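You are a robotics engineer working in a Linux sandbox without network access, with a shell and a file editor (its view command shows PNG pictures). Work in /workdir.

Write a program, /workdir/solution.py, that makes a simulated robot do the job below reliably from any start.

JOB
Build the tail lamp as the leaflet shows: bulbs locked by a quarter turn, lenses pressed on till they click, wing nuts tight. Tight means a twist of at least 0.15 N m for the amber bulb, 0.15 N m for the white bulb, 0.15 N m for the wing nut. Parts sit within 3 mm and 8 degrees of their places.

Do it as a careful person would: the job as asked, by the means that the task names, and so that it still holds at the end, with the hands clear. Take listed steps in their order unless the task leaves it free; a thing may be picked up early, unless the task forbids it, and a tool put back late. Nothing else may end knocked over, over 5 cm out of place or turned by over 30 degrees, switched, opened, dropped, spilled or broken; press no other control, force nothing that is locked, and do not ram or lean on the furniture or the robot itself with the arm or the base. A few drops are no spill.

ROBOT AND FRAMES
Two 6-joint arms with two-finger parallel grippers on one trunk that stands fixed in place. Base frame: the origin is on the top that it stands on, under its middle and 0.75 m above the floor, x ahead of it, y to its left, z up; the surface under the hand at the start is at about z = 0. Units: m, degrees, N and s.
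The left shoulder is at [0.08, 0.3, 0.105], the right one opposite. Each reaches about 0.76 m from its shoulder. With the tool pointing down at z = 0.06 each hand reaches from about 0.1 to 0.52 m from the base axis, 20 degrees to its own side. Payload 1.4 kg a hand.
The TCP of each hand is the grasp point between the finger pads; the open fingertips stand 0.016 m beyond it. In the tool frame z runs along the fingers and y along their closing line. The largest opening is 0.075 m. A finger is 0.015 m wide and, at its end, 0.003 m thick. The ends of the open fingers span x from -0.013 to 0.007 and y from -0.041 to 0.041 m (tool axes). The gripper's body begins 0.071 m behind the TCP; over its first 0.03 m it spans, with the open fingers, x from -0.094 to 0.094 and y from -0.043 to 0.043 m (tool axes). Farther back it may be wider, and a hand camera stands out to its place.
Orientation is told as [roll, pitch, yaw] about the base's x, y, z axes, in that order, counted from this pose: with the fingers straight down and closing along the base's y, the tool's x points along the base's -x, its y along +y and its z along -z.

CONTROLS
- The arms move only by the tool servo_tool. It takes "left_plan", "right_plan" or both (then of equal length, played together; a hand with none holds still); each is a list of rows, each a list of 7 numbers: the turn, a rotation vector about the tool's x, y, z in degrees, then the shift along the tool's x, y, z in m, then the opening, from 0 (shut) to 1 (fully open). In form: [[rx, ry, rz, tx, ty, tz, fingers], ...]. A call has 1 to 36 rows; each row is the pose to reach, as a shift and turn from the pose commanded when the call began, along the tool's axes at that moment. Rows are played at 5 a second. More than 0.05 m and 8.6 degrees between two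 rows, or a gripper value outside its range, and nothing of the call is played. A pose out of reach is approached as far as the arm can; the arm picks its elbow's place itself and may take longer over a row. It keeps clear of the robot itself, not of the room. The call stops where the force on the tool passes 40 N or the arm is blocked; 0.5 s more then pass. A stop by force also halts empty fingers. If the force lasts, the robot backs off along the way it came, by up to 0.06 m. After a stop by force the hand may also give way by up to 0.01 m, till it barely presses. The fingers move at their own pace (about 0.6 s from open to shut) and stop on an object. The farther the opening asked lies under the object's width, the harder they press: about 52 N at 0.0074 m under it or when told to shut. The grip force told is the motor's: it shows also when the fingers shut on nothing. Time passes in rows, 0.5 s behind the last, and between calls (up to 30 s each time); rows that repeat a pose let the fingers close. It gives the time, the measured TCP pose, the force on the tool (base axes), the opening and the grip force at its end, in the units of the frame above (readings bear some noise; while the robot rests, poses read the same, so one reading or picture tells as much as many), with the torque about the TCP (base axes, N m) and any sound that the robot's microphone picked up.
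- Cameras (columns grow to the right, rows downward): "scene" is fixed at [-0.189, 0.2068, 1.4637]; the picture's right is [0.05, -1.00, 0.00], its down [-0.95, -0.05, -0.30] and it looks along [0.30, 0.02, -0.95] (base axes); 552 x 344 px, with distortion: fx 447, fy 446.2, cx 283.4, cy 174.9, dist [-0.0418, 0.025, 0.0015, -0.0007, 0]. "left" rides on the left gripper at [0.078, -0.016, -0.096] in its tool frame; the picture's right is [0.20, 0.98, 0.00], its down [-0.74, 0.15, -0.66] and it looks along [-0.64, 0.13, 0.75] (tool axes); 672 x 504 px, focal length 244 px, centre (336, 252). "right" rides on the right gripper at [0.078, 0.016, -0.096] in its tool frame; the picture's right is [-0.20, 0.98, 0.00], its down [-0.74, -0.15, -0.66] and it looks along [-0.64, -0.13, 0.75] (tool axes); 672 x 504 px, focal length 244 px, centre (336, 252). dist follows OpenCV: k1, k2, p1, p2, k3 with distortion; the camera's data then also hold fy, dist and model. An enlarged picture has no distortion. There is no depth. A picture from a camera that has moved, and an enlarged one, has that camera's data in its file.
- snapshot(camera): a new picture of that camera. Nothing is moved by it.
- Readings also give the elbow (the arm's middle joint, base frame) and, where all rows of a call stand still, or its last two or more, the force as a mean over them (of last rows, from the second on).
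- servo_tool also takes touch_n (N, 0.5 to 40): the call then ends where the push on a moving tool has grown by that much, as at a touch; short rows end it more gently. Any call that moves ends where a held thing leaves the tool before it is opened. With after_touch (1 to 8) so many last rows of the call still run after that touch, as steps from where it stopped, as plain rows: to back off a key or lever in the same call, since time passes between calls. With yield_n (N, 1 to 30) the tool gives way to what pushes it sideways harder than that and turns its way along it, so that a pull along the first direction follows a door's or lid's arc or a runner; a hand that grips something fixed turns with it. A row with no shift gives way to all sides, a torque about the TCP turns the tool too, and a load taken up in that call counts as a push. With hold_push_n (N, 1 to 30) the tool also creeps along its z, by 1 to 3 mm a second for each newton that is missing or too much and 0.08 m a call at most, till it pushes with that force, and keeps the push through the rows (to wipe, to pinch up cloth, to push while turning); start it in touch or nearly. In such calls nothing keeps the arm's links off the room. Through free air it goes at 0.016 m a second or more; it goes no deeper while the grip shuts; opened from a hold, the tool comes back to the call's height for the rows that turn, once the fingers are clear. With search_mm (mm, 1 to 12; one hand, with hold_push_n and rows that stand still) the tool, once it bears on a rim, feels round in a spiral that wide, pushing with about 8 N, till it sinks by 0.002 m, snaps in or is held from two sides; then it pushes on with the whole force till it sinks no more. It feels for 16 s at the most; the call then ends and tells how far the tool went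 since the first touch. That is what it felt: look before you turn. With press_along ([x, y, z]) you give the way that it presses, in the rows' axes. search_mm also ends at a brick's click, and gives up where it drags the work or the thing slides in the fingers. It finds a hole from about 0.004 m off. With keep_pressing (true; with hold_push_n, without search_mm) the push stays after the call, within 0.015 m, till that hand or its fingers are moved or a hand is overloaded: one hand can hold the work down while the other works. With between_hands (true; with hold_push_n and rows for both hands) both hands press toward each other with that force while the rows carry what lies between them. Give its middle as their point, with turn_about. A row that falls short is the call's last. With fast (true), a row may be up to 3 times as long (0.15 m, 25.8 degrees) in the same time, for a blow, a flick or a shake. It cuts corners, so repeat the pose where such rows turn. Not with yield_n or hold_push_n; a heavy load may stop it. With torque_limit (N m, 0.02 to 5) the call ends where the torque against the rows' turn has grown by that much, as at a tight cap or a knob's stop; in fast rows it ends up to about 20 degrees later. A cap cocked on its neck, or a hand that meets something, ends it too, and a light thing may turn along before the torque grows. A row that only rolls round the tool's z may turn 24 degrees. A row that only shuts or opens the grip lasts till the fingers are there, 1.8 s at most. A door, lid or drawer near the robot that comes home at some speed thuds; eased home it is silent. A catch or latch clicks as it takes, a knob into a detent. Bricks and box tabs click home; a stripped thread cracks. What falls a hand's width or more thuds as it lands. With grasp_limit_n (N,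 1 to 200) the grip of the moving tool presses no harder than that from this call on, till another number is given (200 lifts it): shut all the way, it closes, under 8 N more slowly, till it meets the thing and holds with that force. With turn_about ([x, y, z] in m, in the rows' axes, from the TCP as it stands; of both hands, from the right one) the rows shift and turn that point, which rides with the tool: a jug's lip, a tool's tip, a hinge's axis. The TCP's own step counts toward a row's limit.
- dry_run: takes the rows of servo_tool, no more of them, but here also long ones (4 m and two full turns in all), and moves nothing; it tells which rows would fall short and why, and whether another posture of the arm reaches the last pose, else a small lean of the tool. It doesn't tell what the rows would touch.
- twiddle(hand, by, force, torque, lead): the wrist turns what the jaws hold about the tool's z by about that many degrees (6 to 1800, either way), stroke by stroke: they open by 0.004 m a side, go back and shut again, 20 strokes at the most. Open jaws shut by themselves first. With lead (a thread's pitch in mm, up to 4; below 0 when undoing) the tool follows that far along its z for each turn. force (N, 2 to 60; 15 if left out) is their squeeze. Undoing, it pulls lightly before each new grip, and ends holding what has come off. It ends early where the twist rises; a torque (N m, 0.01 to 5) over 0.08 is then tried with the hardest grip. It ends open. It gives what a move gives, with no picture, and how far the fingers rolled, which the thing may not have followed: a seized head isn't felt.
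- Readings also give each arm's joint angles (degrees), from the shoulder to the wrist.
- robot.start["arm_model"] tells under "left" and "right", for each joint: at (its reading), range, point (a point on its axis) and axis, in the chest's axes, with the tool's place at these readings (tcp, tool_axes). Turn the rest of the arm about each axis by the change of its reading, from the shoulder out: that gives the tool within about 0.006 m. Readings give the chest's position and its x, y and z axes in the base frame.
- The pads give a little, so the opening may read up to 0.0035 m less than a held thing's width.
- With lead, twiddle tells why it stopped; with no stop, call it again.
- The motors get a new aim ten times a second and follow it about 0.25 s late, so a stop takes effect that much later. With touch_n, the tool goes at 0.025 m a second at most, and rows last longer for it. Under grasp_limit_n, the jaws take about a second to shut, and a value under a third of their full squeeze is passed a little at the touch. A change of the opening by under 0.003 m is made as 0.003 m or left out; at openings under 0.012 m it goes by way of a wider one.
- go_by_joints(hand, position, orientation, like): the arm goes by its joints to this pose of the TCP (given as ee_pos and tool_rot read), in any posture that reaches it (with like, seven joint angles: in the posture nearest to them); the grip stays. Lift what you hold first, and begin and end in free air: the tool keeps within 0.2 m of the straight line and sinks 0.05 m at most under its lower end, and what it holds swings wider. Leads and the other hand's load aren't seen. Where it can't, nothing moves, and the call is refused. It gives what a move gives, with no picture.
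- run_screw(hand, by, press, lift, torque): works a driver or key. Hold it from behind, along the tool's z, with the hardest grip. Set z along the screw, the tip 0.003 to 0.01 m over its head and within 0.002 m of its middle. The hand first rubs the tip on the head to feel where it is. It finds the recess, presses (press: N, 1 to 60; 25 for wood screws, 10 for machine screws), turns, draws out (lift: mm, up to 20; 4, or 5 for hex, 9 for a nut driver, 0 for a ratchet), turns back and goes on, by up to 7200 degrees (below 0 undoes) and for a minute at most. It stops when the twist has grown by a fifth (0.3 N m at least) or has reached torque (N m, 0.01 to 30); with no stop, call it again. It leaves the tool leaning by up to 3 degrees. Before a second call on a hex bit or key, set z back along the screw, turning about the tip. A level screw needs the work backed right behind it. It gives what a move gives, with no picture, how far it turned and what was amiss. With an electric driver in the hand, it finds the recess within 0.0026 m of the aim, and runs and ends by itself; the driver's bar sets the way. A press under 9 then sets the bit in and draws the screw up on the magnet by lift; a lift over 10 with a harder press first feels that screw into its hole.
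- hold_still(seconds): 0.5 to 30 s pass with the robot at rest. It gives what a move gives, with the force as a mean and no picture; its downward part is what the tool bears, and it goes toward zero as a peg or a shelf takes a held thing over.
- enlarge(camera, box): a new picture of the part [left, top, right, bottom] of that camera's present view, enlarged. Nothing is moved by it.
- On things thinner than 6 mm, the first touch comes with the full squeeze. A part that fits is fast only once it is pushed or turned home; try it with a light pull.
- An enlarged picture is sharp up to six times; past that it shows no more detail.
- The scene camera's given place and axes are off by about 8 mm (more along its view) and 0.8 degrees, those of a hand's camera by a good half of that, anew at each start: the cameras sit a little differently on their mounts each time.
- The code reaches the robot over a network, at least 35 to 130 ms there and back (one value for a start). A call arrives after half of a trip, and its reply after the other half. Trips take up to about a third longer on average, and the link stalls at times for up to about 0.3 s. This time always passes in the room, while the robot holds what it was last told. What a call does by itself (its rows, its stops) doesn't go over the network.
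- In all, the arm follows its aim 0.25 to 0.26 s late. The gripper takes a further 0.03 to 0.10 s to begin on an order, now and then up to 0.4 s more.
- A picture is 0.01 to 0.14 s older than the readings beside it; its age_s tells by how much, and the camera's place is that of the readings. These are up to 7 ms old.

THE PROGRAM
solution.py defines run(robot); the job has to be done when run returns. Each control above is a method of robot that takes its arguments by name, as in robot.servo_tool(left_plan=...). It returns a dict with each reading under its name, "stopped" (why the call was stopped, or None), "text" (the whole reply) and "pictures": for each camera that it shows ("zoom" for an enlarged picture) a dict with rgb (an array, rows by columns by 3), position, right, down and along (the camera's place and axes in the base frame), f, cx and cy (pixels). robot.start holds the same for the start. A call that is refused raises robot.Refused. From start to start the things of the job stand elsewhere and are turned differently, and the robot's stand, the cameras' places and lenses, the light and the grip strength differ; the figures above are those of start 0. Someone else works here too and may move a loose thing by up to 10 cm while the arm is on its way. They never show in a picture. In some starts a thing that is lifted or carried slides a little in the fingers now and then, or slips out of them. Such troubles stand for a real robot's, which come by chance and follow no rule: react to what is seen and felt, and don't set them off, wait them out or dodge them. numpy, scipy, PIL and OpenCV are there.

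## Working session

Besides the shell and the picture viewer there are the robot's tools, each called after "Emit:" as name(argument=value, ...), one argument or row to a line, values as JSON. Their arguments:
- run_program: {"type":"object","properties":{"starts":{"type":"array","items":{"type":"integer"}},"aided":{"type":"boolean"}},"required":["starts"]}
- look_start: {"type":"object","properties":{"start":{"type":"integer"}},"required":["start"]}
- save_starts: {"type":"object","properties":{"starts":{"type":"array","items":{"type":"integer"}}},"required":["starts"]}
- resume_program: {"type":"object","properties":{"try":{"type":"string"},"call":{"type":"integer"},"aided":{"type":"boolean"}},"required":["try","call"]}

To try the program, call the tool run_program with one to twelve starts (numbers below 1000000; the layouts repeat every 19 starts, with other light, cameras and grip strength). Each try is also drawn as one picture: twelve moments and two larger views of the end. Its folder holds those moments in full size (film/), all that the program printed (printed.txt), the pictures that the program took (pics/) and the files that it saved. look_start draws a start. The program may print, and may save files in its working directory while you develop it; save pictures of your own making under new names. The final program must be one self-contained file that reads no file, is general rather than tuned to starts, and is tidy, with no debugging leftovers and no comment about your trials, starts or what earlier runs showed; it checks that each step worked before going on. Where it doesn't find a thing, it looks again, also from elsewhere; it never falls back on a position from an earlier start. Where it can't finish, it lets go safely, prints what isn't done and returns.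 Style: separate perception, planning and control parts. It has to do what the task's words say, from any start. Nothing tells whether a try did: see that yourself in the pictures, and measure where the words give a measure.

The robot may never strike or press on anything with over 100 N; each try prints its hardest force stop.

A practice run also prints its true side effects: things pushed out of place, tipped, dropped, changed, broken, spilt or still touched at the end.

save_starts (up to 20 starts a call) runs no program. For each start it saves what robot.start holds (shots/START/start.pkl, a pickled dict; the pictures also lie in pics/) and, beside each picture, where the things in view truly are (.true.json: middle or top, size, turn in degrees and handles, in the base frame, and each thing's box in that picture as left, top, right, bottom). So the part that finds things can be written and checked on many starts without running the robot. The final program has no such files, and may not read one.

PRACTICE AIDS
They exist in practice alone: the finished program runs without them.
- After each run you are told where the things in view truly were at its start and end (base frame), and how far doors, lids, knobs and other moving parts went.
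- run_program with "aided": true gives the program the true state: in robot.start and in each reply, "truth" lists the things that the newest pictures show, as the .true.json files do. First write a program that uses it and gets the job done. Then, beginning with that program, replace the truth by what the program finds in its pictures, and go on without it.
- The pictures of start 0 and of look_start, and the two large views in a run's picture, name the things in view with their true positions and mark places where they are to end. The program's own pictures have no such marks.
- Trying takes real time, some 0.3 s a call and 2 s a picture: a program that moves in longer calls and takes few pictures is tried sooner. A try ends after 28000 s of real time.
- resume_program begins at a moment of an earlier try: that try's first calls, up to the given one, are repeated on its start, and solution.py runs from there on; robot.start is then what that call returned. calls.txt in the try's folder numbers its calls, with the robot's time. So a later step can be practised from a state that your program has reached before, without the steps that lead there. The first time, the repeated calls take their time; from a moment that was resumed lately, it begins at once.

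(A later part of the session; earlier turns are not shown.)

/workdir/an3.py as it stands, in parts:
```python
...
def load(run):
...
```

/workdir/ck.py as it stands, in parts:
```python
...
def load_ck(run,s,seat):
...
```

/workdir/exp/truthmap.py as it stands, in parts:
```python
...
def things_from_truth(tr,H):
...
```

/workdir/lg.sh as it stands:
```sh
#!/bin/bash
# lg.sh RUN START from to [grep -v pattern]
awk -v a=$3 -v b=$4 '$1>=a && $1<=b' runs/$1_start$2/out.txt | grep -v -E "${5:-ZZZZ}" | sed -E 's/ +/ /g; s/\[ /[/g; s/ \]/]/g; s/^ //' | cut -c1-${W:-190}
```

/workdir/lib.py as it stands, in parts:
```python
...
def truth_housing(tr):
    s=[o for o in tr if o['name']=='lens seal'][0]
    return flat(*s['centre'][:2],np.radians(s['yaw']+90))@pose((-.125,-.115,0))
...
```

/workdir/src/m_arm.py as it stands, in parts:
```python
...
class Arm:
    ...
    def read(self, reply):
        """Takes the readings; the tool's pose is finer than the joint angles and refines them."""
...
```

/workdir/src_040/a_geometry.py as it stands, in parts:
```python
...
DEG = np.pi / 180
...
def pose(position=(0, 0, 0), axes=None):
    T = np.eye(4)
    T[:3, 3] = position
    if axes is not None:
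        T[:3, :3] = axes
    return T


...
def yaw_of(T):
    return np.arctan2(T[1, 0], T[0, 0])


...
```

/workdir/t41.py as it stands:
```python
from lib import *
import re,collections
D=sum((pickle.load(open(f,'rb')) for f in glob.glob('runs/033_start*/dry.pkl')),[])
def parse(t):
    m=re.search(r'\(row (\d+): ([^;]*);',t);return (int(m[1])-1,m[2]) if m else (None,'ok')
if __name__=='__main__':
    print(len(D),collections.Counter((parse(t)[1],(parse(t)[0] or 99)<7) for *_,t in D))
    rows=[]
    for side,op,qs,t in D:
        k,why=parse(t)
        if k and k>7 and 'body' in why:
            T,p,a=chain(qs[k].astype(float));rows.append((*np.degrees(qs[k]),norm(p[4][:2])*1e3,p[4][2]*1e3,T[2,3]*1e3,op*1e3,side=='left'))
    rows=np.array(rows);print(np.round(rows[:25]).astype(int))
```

View /workdir/tmp/a.png

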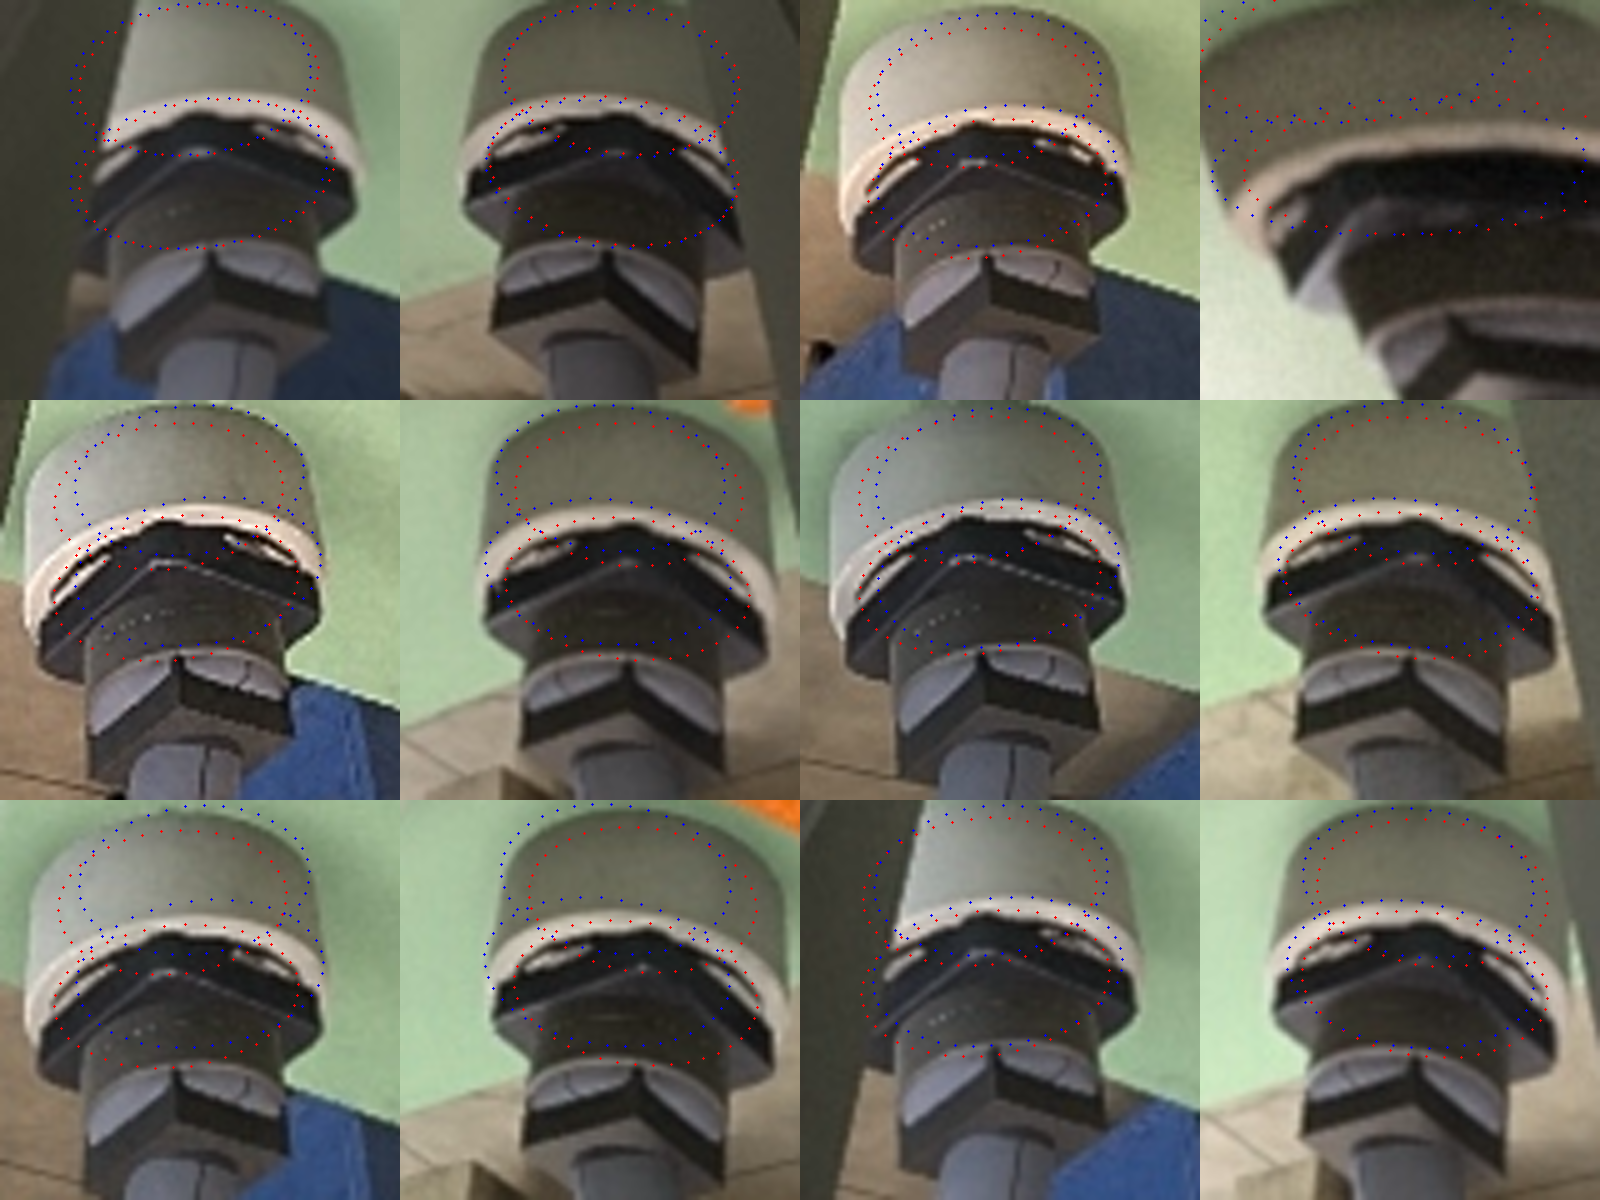

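```bash
cd /workdir && W=190 ./lg.sh 040 65 290 470 'settle|look_for' | head -70; cat show.py
```

```text
290 466.3 fit housing 100 0.88 [0.23 -0.05 -0.01 -0.24 0.81 -0.41]
290 466.3 fit amber_bulb 27 0.04 [0. 0. -3.08 2.05 -4.94 0.]
290 466.3 fit white_bulb 35 1.0 [0. 0. -0.56 -3.26 -3.92 0.]
290 466.3 review . . -> (amber bulb[-204 211 11])
290 466.3 >> search amber bulb[-204 211 11]
294 472.4 fit amber_bulb 46 0.52 [0. 0. 0. 4.82 4.83 0.]
294 472.4 fit amber_bulb 33 0.58 [0. 0. 0. 3.24 -0.02 0.]
294 472.4 fit amber_bulb 0 0.0 [0. 0. 0. 0. 0. 0.]
294 472.4 fit amber_bulb 0 0.0 [0. 0. 0. 0. 0. 0.]
294 472.4 fit amber_bulb 0 0.0 [0. 0. 0. 0. 0. 0.]
296 476.6 fit amber_bulb 39 1.0 [0. 0. 7.69 -1.68 1.32 0.]
296 476.6 fit amber_bulb 36 1.0 [0. 0. 10.7 -0.03 3.42 0.]
296 476.6 fit amber_bulb 30 1.0 [0. 0. 9.06 -1.37 0.56 0.]
296 476.6 search -> True
296 476.6 next_move -> None
296 476.6 >> search_everywhere amber bulb
353 557.5 next_move -> SHOVE amber bulb[-221 213 11] right [30. 52. 0.] q [79. 23. 110. 18. 7. 80.]
353 557.5 >> examine SHOVE amber bulb[-221 213 11] right [30. 52. 0.] q [79. 23. 110. 18. 7. 80.]
359 589.4 fit housing 18 1.0 [0.02 0.17 -0.07 -0.63 -0.15 -0.5]
359 589.4 fit amber_bulb 32 0.62 [0. 0. 13.27 0.28 -2.01 0.]
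359 589.4 review . . -> ()
360 589.4 fit amber_bulb 153 0.27 [-0.02 0.03 -5. -0.6 0.8 -1.83]
360 589.4 >> search amber bulb[-220 211 11]
372 621.3 fit amber_bulb 28 0.93 [0. 0. 8.42 -0.55 7.05 0.]
372 621.3 fit amber_bulb 34 1.0 [0. 0. 7. -3.38 5.09 0.]
372 621.3 search -> True
372 621.3 !! examine the amber bulb was not seen clearly
372 621.3 >> recover amber bulb y0.062
373 622.9 back_off right -> None
373 622.9 ST back_off r tcp [-194. 189.4 126.9] w 75.0 slack [-0. -0. 0. 0. 0.1 0.] F [-0.3 1.3 0.6] T [-0.02 -0.01 0.03]
373 622.9 next_move -> None
373 622.9 >> search_everywhere amber bulb
431 705.7 next_move -> SHOVE amber bulb[-221 213 11] right [30. 52. 0.] q [79. 23. 110. 18. 7. 80.]
431 705.7 >> examine SHOVE amber bulb[-221 213 11] right [30. 52. 0.] q [79. 23. 110. 18. 7. 80.]
437 734.2 fit housing 17 0.94 [0.03 0.2 -0.07 -0.72 -0.11 -0.6]
437 734.2 fit amber_bulb 32 0.59 [0. 0. 23.82 0.69 -2.64 0.]
437 734.2 review . . -> ()
438 734.2 fit amber_bulb 154 0.25 [0.01 -0. 3.61 0.43 1.24 -0.84]
438 734.2 >> search amber bulb[-220 210 11]
450 765.6 fit amber_bulb 28 0.93 [0. 0. 24.87 -3.02 7.42 0.]
450 765.6 fit amber_bulb 33 0.97 [0. 0. 23.06 -4.75 5.61 0.]
450 765.6 search -> True
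450 765.6 !! examine the amber bulb was not seen clearly
450 765.6 >> recover amber bulb y0.062
451 767.1 back_off right -> None
451 767.1 ST back_off r tcp [-186.6 186.8 127.9] w 75.0 slack [0.1 -0. -0. 0.1 -0. 0.1] F [-0.8 1. 0.9] T [-0.02 0.05 -0.03]
451 767.1 next_move -> None
451 767.1 !! fill no way was found to bring a amber bulb to its place
451 767.1 STOPPED no way was found to bring a amber bulb to its place
452 773.1 back_off right -> None
452 773.1 ST back_off r tcp [-186.5 186.7 127.7] w 75.0 slack [0. -0. -0. -0. -0. 0.] F [-1. -0.9 -0.4] T [0. 0.01 -0.05]
456 783.0 back_off left -> None
456 783.0 ST back_off l tcp [-142.7 528.9 162.7] w 75.0 slack [-0.1 0. -0. 0. 0. 0.] F [1. 0.1 -0.6] T [-0.01 0.05 0.]
457 784.4 END rss 357 real 817 cpu 121 {'snapshot': [96.0, 69.0, 0.0], 'go_by_joints': [28.0, 35.0, 67.0], 'servo_tool': [281.0, 458.0, 718.0], 'enlarge': [52.0, 39.0, 0.0]}
"""python3 show.py RUN START cols scale n1 n2-n3 ... [raw] -> tmp/a.png : recorded pictures with the fitted outlines"""
from lib import *
ALLK={k.name:k for k in STOCK+[LAMP]}
def records(run,s): return pickle.load(open(f'/workdir/runs/{run}_start{s}/rec.pkl','rb'))
def view_of(run,s,r):
    rgb=cv2.imread(f'/workdir/runs/{run}_start{s}/r{r["n"]:04d}.jpg')[...,::-1]
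    return View(dict(rgb=rgb,f=r['f'],cx=r['c'][0]+.5,cy=r['c'][1]+.5),r['cam'],[(a,eval(b)) for a,b in r['grip']])
def scene_of(r): return [(a,eval(b)) for a,b in r['scene']]
def pic(run,s,n,R=None,raw=False):
    R=[r for r in (R or records(run,s)) if r['n']==n];v=view_of(run,s,R[0]);sc=672/v.rgb.shape[1]
    im=cv2.resize(v.rgb.astype(np.uint8),None,fx=sc,fy=sc,interpolation=cv2.INTER_CUBIC);last={}
    for r in R:
        k=(r['name'],tuple(np.round(r['T'][:3,3],2)))
        if k not in last or r['score']>last[k]['score']+.15: last[k]=r
    for r in last.values():
        if not raw: draw(view_of(run,s,r),r['out'],eval(r['solids']),scene_of(r),sc,im=im)
    cv2.putText(im,f'{s}:{n} '+' '.join(f"{r['name'][:9]} {r['score']:.2f}" for r in last.values()),(3,18),0,.6,(255,0,255),2);return im
if __name__=='__main__':
    a=sys.argv[1:];raw='raw' in a;a=[x for x in a if x!='raw'];run,s0,cols,sc=a[0],a[1],int(a[2]),float(a[3]);ims=[]
    for p in a[4:]:
        s=s0
        if ':' in p: s,p=p.split(':')
        R=records(run,s);lo,hi=map(int,(p.split('-')*2)[:2])
        ims+=[pic(run,s,n,R,raw) for n in sorted({r['n'] for r in R if lo<=r['n']<=hi})]
    grid(ims,cols,sc=sc);print(len(ims))
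```

```bash
cd /workdir && W=190 ./lg.sh 040 65 225 290 'settle|look_for|fit housing' | head -40; python3 show.py 040 65 3 0.8 290 296 359-372 437-438
```

```text
225 350.4 >> fasten reflector[0 0 39] reflector y0.0
227 350.4 fit reflector 586 0.75 [0.1 -0.03 0. 0.2 -0.05 0.01]
227 350.4 inspect right reflector[0 0 39] 0.0015 -> [0.1 -0.1 44.6 0.2 -0. 32.]
227 350.4 CHECKPOINT seat3 rss 355
227 350.4 >> fill reflector y-0.062
227 350.4 next_move -> HOP reflector[108 386 7] left g1 final=True cost 0.3 to [0. 0. -45. 0. -62. 34.] q [11. 23. 102. 41. 1. -5.]
227 350.4 >> examine HOP reflector[108 386 7] left g1 final=True cost 0.3 to [0. 0. -45. 0. -62. 34.] q [11. 23. 102. 41. 1. -5.]
232 362.7 fit bulb_holder 61 0.95 [0. 0. 0.23 4.85 1.04 0.]
232 362.7 fit reflector 130 0.75 [0. 0. 0. 1.03 -0.99 0.]
232 362.7 review . . -> ()
233 362.7 fit reflector 628 0.88 [0.13 -0.1 0. -0.16 -0.3 0.75]
233 362.7 next_move -> HOP reflector[109 384 7] left g1 final=True cost 0.3 to [0. 0. -45. 0. -62. 34.] q [11. 23. 102. 42. 2. -5.]
233 362.7 >> perform HOP reflector[109 384 7] left g1 final=True cost 0.3 to [0. 0. -45. 0. -62. 34.] q [11. 23. 102. 42. 2. -5.] reflector y-0.062
236 368.4 fit reflector 560 0.79 [0.23 -0.07 0. 0.07 0.59 0.76]
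239 373.3 come_down left reflector[109 385 7] [-21.6 163.7 2.8 105.6 383.3 22.2] 0.062 -> None
239 373.3 ST come_down l tcp [106.3 383.9 23.] w 62.0 slack [-0.3 0.1 0.2 0.2 -0. -0.3] F [1.7 0.7 1.] T [-0.02 -0.04 -0.04]
240 375.3 close_on left reflector[109 385 7] . 30 -> None
240 375.3 ST close_on l tcp [106.1 384.4 23.] w 45.0 slack [-0.4 0.1 0.2 0.2 0.1 -0.3] F [1.7 1.2 2.1] T [0.03 0.04 0.02]
245 382.9 fit reflector 515 0.75 [-0.27 -0.1 -0.18 -0.13 -0.74 -0.21]
245 382.9 fit reflector 515 0.74 [-0.32 -0.13 0.05 0.1 -0.92 -0.44]
249 387.4 fit reflector 508 0.67 [-0.11 0.88 -0.05 -0.06 -0.78 0.1]
249 387.4 fit reflector 506 0.67 [0.02 0.98 0.07 0.03 -0.86 -0.02]
260 399.5 fit reflector 519 0.74 [-0.78 -0.59 -0.02 -0.19 -0.71 -0.17]
260 399.5 fit reflector 515 0.75 [-0.91 -0.71 -0.04 0.13 -0.96 -0.46]
266 405.2 fit reflector 519 0.74 [-0.75 -0.59 -0.01 -0.22 -0.71 -0.16]
266 405.2 fit reflector 518 0.75 [-0.88 -0.69 -0.02 0.04 -0.91 -0.39]
266 405.2 line_up left reflector y-0.062 [0. 0. -45. 0. -62. 46.] -> None
266 405.2 ST line_up l tcp [-2.4 -59.3 71.3] w 45.0 slack [0.2 -0.2 -0.3 0.2 -0.2 -0.] F [2.2 -3.5 1.2] T [0.02 -0.04 -0.03] load [-0.8 -1.6 -45.3 -0. -62.6 48.2]
267 408.7 sink left 0.007 . -> 0.006264
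267 408.7 ST sink l tcp [-2.7 -59.1 65.1] w 45.0 slack [0.2 1.7 -0.4 0.4 -0.2 -0.] F [-3. 3.2 0.5] T [0.04 -0.03 -0.02] load [-0.4 -1.1 -45.3 -0.4 -62.2 42.]
268 409.9 push left 3 . 0.4 -> None
268 409.9 ST push l tcp [-3. -59.7 58.4] w 45.0 slack [0.1 1.6 0.6 0.5 -0.1 0.] F [-0.5 -0.2 2.3] T [0.04 0.01 -0.02] load [0. -0.6 -45.4 -0.9 -62.5 35.2]
268 409.9 goes_in left reflector y-0.062 -> True
268 409.9 ST goes_in l tcp [-3. -59.7 58.4] w 45.0 slack [0.1 1.6 0.6 0.5 -0.1 0.] F [-0.5 -0.2 2.3] T [0.04 0.01 -0.02] load [0. -0.6 -45.4 -0.9 -62.5 35.2]
272 415.7 >> fasten reflector[0 -62 39] reflector y-0.062
274 415.7 fit reflector 583 0.69 [-0. -0.05 0. 0.06 -0.26 0.25]
274 415.7 inspect left reflector[0 -62 39] 0.0015 -> [0. -0.1 -45.3 0.1 -62.3 32.2]
274 415.7 CHECKPOINT seat4 rss 355
274 415.7 >> fill amber bulb y0.062
274 415.7 next_move -> SHOVE amber bulb[-204 259 11] left [-0. -60. 0.] q [-14. 1. 143. 67. 7. -46.]
7
```

View /workdir/tmp/a.png

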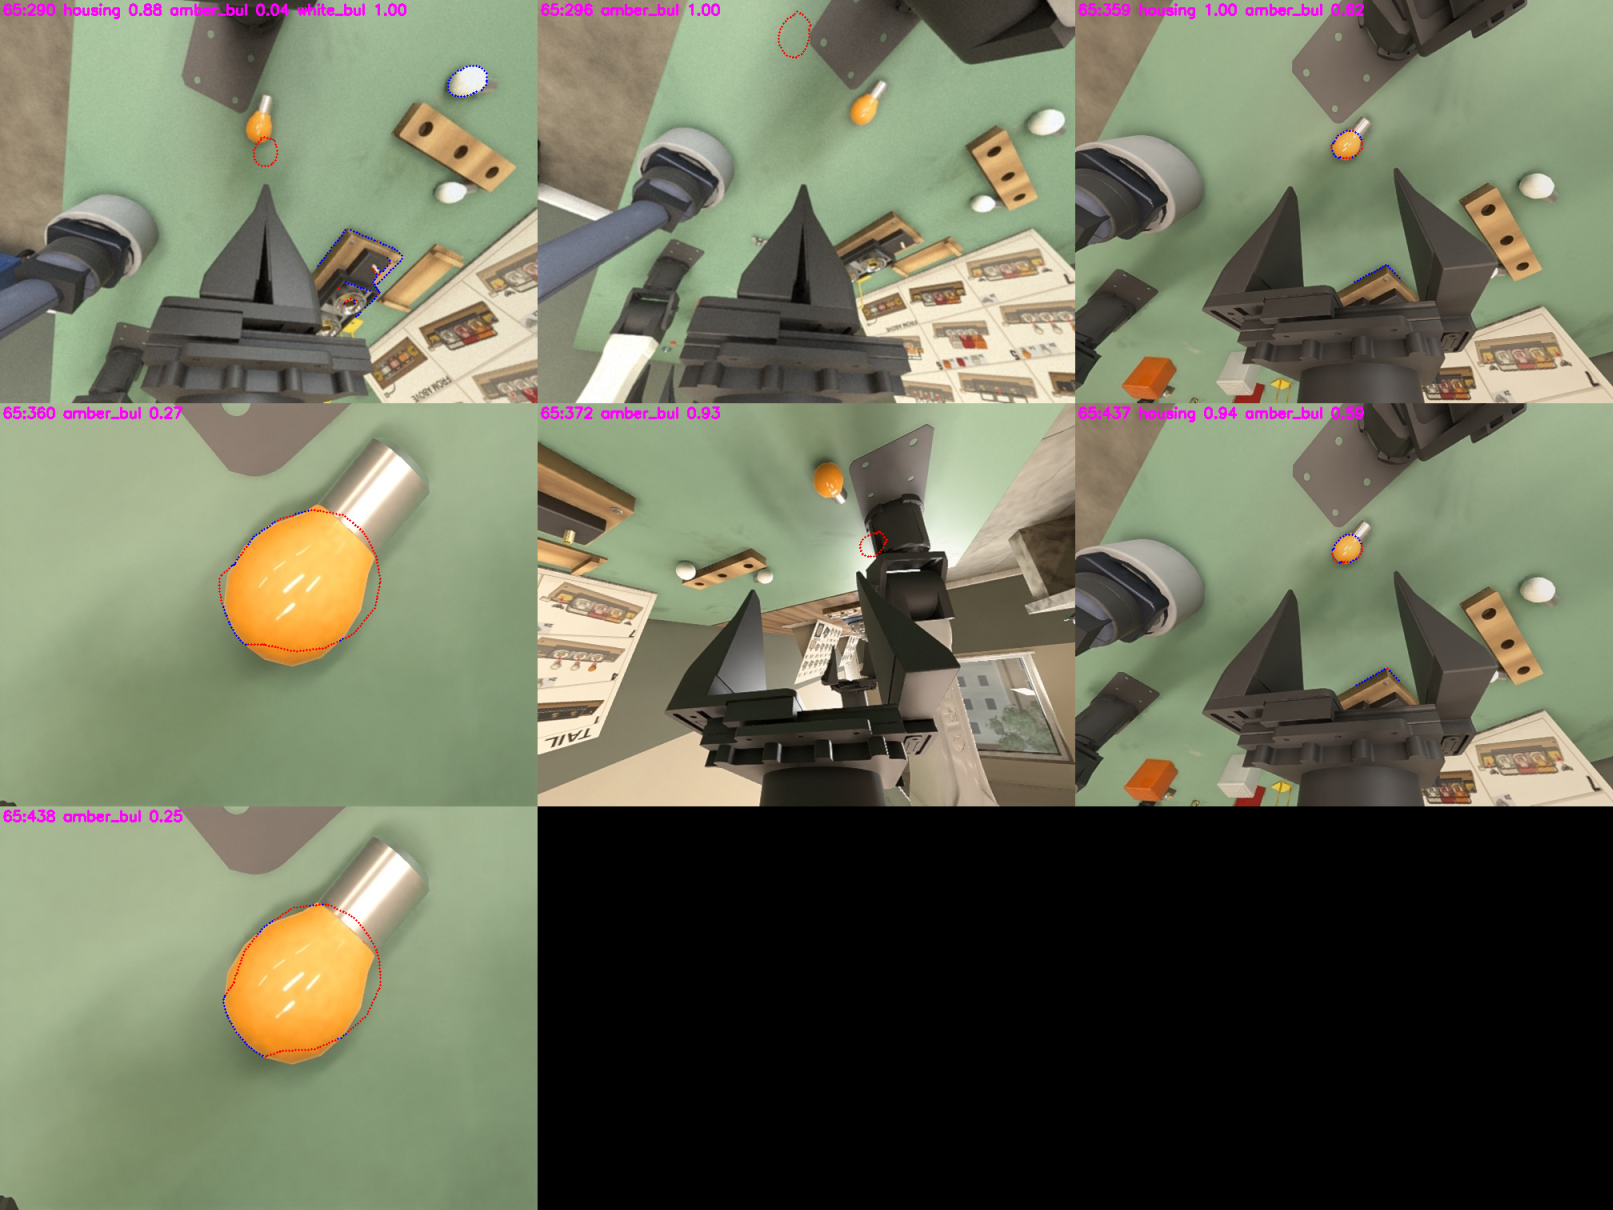

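```bash
cd /workdir && for d in runs/03[5-9]_start* runs/04[0-3]_start*; do [ -f $d/out.txt ] && awk -v d=${d#runs/} '/>> perform/{p=$0} /<<.*held thing/{split(p,a," "); print d, $1, a[5],a[6],a[7],a[8], substr($0,index($0,"stopped"),90)}' $d/out.txt; done | cut -c1-170 | grep -v 'wing nut' ; echo; for d in runs/040_start*; do echo $d $(grep -c '!! ' $d/out.txt) $(grep -E '^ *[0-9]+ +[0-9.]+ +!! (perform|fasten|examine|recover)' $d/out.txt | sed 's/.*!! //' | cut -c1-50 | sort | uniq -c | tr '\n' ';'); done
```

```text
036_start52 398 HOP white bulb[ 54 stopped in row 14 (right hand): the held thing left the tool; the commanded pose is now th
039_start51 587 HOP guard[ 82 -151 stopped in row 7 (right hand): the held thing left the tool; the commanded pose is now the
040_start68 706 HOP guard[ 202 -291 stopped in row 6 (right hand): the held thing left the tool; the commanded pose is now the

runs/040_start56 21 9 fasten no free way was found; 1 perform no free way was found;
runs/040_start57 0
runs/040_start60 0
runs/040_start61 4 1 examine the wing nut was not seen clearly; 1 fasten the fingers closed to 0 mm on the wing nut;
runs/040_start62 24 9 fasten no hand can turn the wing nut; 1 fasten the fingers closed to 0 mm on the wing nut; 1 perform the reflector is not where it was;
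runs/040_start64 1 1 fasten the wing nut does not sit home in its place;
runs/040_start65 6 2 examine the amber bulb was not seen clearly; 1 perform the arm could not follow;
runs/040_start67 9 3 fasten the wing nut does not sit home in its place; 1 perform stopped in row 5 (left hand): the held thi; 1 perform the fingers closed to 12 mm on the wing nu; 1 perform the wing nut would not go in;
runs/040_start68 3 1 perform stopped in row 6 (right hand): the held th; 1 perform the way is out of reach;
runs/040_start69 2 2 fasten the wing nut does not sit home in its place;
```

```bash
cd /workdir && cat > t64.py <<'E'
from ck import *
import json
tr=[o for f in glob.glob(f'shots/56/pics/*.true.json') for o in (lambda d:d if isinstance(d,list) else d.get('things',d))(json.load(open(f)))]
for o in {o['name']+str(o['centre']):o for o in tr}.values():
    if 'bulb' in o['name'] or 'refl' in o['name']: print({k:v for k,v in o.items() if k!='box'})
cal,bench,arms,pl=load_ck('040',56,0);H=truth_housing(tr)
for t in things_from_truth(tr,H):
    if 'bulb' in t.kind.name: print(t.kind.name,t.middle*1e3,yaw_of(t.pose)/DEG, t.pose[:3,2])
for t in bench.things:
    if 'bulb' in t.kind.name: print(t.kind.name,t.middle*1e3,yaw_of(t.pose)/DEG,t.pose[:3,2])
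print(cal.x[:6]/DEG,cal.x[20:26]/DEG,cal.x[12:14]/DEG,cal.x[32:34]/DEG)
E
python3 t64.py; cat t50.py | head -30
```

```text
{'name': 'reflector', 'centre': [0.103, -0.027, 0.007], 'size': [0.046, 0.046, 0.014], 'yaw': -141.0, 'tilt': 0, 'foot_top_z': [0.0, 0.014]}
{'name': 'reflector', 'centre': [0.375, -0.294, 0.007], 'size': [0.046, 0.046, 0.014], 'yaw': 154.0, 'tilt': 0, 'foot_top_z': [0.0, 0.014]}
{'name': 'reflector', 'centre': [0.137, -0.146, 0.007], 'size': [0.046, 0.046, 0.014], 'yaw': 48.0, 'tilt': 0, 'foot_top_z': [0.0, 0.014]}
{'name': 'amber bulb', 'centre': [0.055, 0.031, 0.011], 'size': [0.026, 0.026, 0.046], 'yaw': -135.0, 'tilt': 81, 'foot_top_z': [-0.011, 0.033]}
{'name': 'white bulb', 'centre': [0.053, 0.14, 0.011], 'size': [0.026, 0.026, 0.046], 'yaw': -163.0, 'tilt': 80, 'foot_top_z': [-0.009, 0.03]}
{'name': 'white bulb', 'centre': [0.187, 0.184, 0.011], 'size': [0.026, 0.026, 0.046], 'yaw': 61.0, 'tilt': 80, 'foot_top_z': [-0.009, 0.03]}
amber bulb [-69.6  252.89  11.33] -180.0 [-0.98 -0.    0.17]
white bulb [  6.08 331.44  11.33] 151.99999999999997 [-0.87  0.46  0.17]
white bulb [132.21 267.78  11.33] 15.999999999999993 [0.95 0.27 0.17]
amber bulb [-69.6  252.89  11.33] -180.0 [-0.98 -0.    0.17]
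white bulb [  6.08 331.44  11.33] 151.99999999999997 [-0.87  0.46  0.17]
white bulb [132.21 267.78  11.33] 15.999999999999993 [0.95 0.27 0.17]
amber bulb [-69.6  252.89  11.33] -180.0 [-0.98 -0.    0.17]
white bulb [  6.08 331.44  11.33] 151.99999999999997 [-0.87  0.46  0.17]
white bulb [132.21 267.78  11.33] 15.999999999999993 [0.95 0.27 0.17]
bulb holder [ -1.91 296.27   7.75] 0.21138829616824253 [0. 0. 1.]
white bulb [  5.63 333.13  11.33] 29.58754138539295 [0.86 0.49 0.17]
white bulb [126.03 269.58  11.33] 137.85895326826164 [-0.73  0.66  0.17]
[-0.12 -0.04  1.64  1.61 -0.47 -2.49] [-1.04  0.03  0.84  2.86  1.39  1.4 ] [-0.16 -1.32] [ 0.18 -0.96]
from t41 import *
D2=[]
for f in glob.glob('runs/037_start*/dry.pkl'):
    o,feet=pickle.load(open(f,'rb'));print(feet);D2+=[(*x,feet[x[0]]) for x in o]
print(collections.Counter((parse(t)[1],(parse(t)[0] or 99)<8) for _,_,_,t,_ in D2))
B=[];OK=[]
for side,op,qs,t,ft in D2:
    k,why=parse(t);s=1 if side=='left' else -1;qs=qs.astype(float)
    if k and k>7 and 'body' in why:
        m=float(re.search(r'short by ([\d.]+) m',t)[1]);step=norm(np.diff(chain(qs[k-1:k+1])[0][:,:3,3],axis=0))[0]
        B.append(np.r_[qs[k]+(qs[k-1]-qs[k])*min(1,m/step),s,op,ft])
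    elif k is None: OK.append(np.r_[qs[25],s,op,ft])
B=np.array(B);OK=np.array(OK)
def balls(X):
    T,p,a=chain(X[:,:6]);out=[]
    g=np.array([guarded_balls('left' if s>0 else 'right',op) for s,op in X[:,6:8]])
    c=g[...,:3]@T[:,:3,:3].transpose(0,2,1)+T[:,None,:3,3]+X[:,None,8:11]
    return c,g[...,3],p+X[:,None,8:11],a
if __name__=='__main__':
    print(len(B),len(OK))
    c,r,p,a=balls(B)
    d=norm(c[...,:2])-r;k=d.argmin(1);z=c[np.arange(len(c)),k,2];ang=np.arctan2(c[np.arange(len(c)),k,1],c[np.arange(len(c)),k,0])
    grid([scatter(z*1e3,d.min(1)*1e3,k,'z vs d'),scatter(ang/DEG,d.min(1)*1e3,z,'angle vs d'),scatter(norm(p[:,4,:2]-B[:,8:10])*1e3,d.min(1)*1e3,z,'wrist radius vs d')],3)
```

```bash
cd /workdir && cat > t65.py <<'E'
import glob,re,collections,numpy as np
S=collections.defaultdict(list)
for d in sorted(glob.glob('runs/039_start*')+glob.glob('runs/04[0-3]_start*')):
    L=open(d+'/out.txt').read().split('\n')
    for i,l in enumerate(L):
        if ' review . ' in l and ' fit ' in L[i+1]:
            w=L[i+1].split();S[w[3]].append((float(w[5]),d[5:8]+':'+d[14:]+':'+w[0]))
for k,v in S.items():
    v.sort();print(k,len(v),np.round(np.percentile([x[0] for x in v],[10,25,50,90]),2),' '.join(f'{a}@{b}' for a,b in v[:9] if a<.66))
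E
python3 t65.py; cat ed1.py
```

```text
seal 12 [0.77 0.82 0.85 0.87] 
reflector 36 [0.84 0.87 0.9  0.96] 
amber_bulb 15 [0.41 0.76 0.83 0.94] 0.25@040:65:438 0.27@040:65:360 0.62@040:69:242
white_bulb 24 [0.79 0.8  0.82 0.92] 
amber_lens 14 [0.75 0.86 0.96 1.  ] 
red_lens 14 [0.68 0.7  0.75 0.84] 0.54@039:51:502
white_lens 11 [0.66 0.69 0.83 0.92] 0.64@040:62:544
guard 37 [0.91 0.94 0.95 0.98] 
wing_nut 241 [0.61 0.69 0.78 0.87] 0.15@041:61:501 0.2@041:68:202 0.25@040:61:763 0.27@039:66:722 0.3@041:57:418 0.33@041:57:444 0.35@041:57:452 0.36@041:57:426 0.43@041:57:460
def sub(f,a,b,n=1):
    p='src/'+f+'.py';s=open(p).read();assert s.count(a)==n,(f,a,s.count(a));open(p,'w').write(s.replace(a,b))
```

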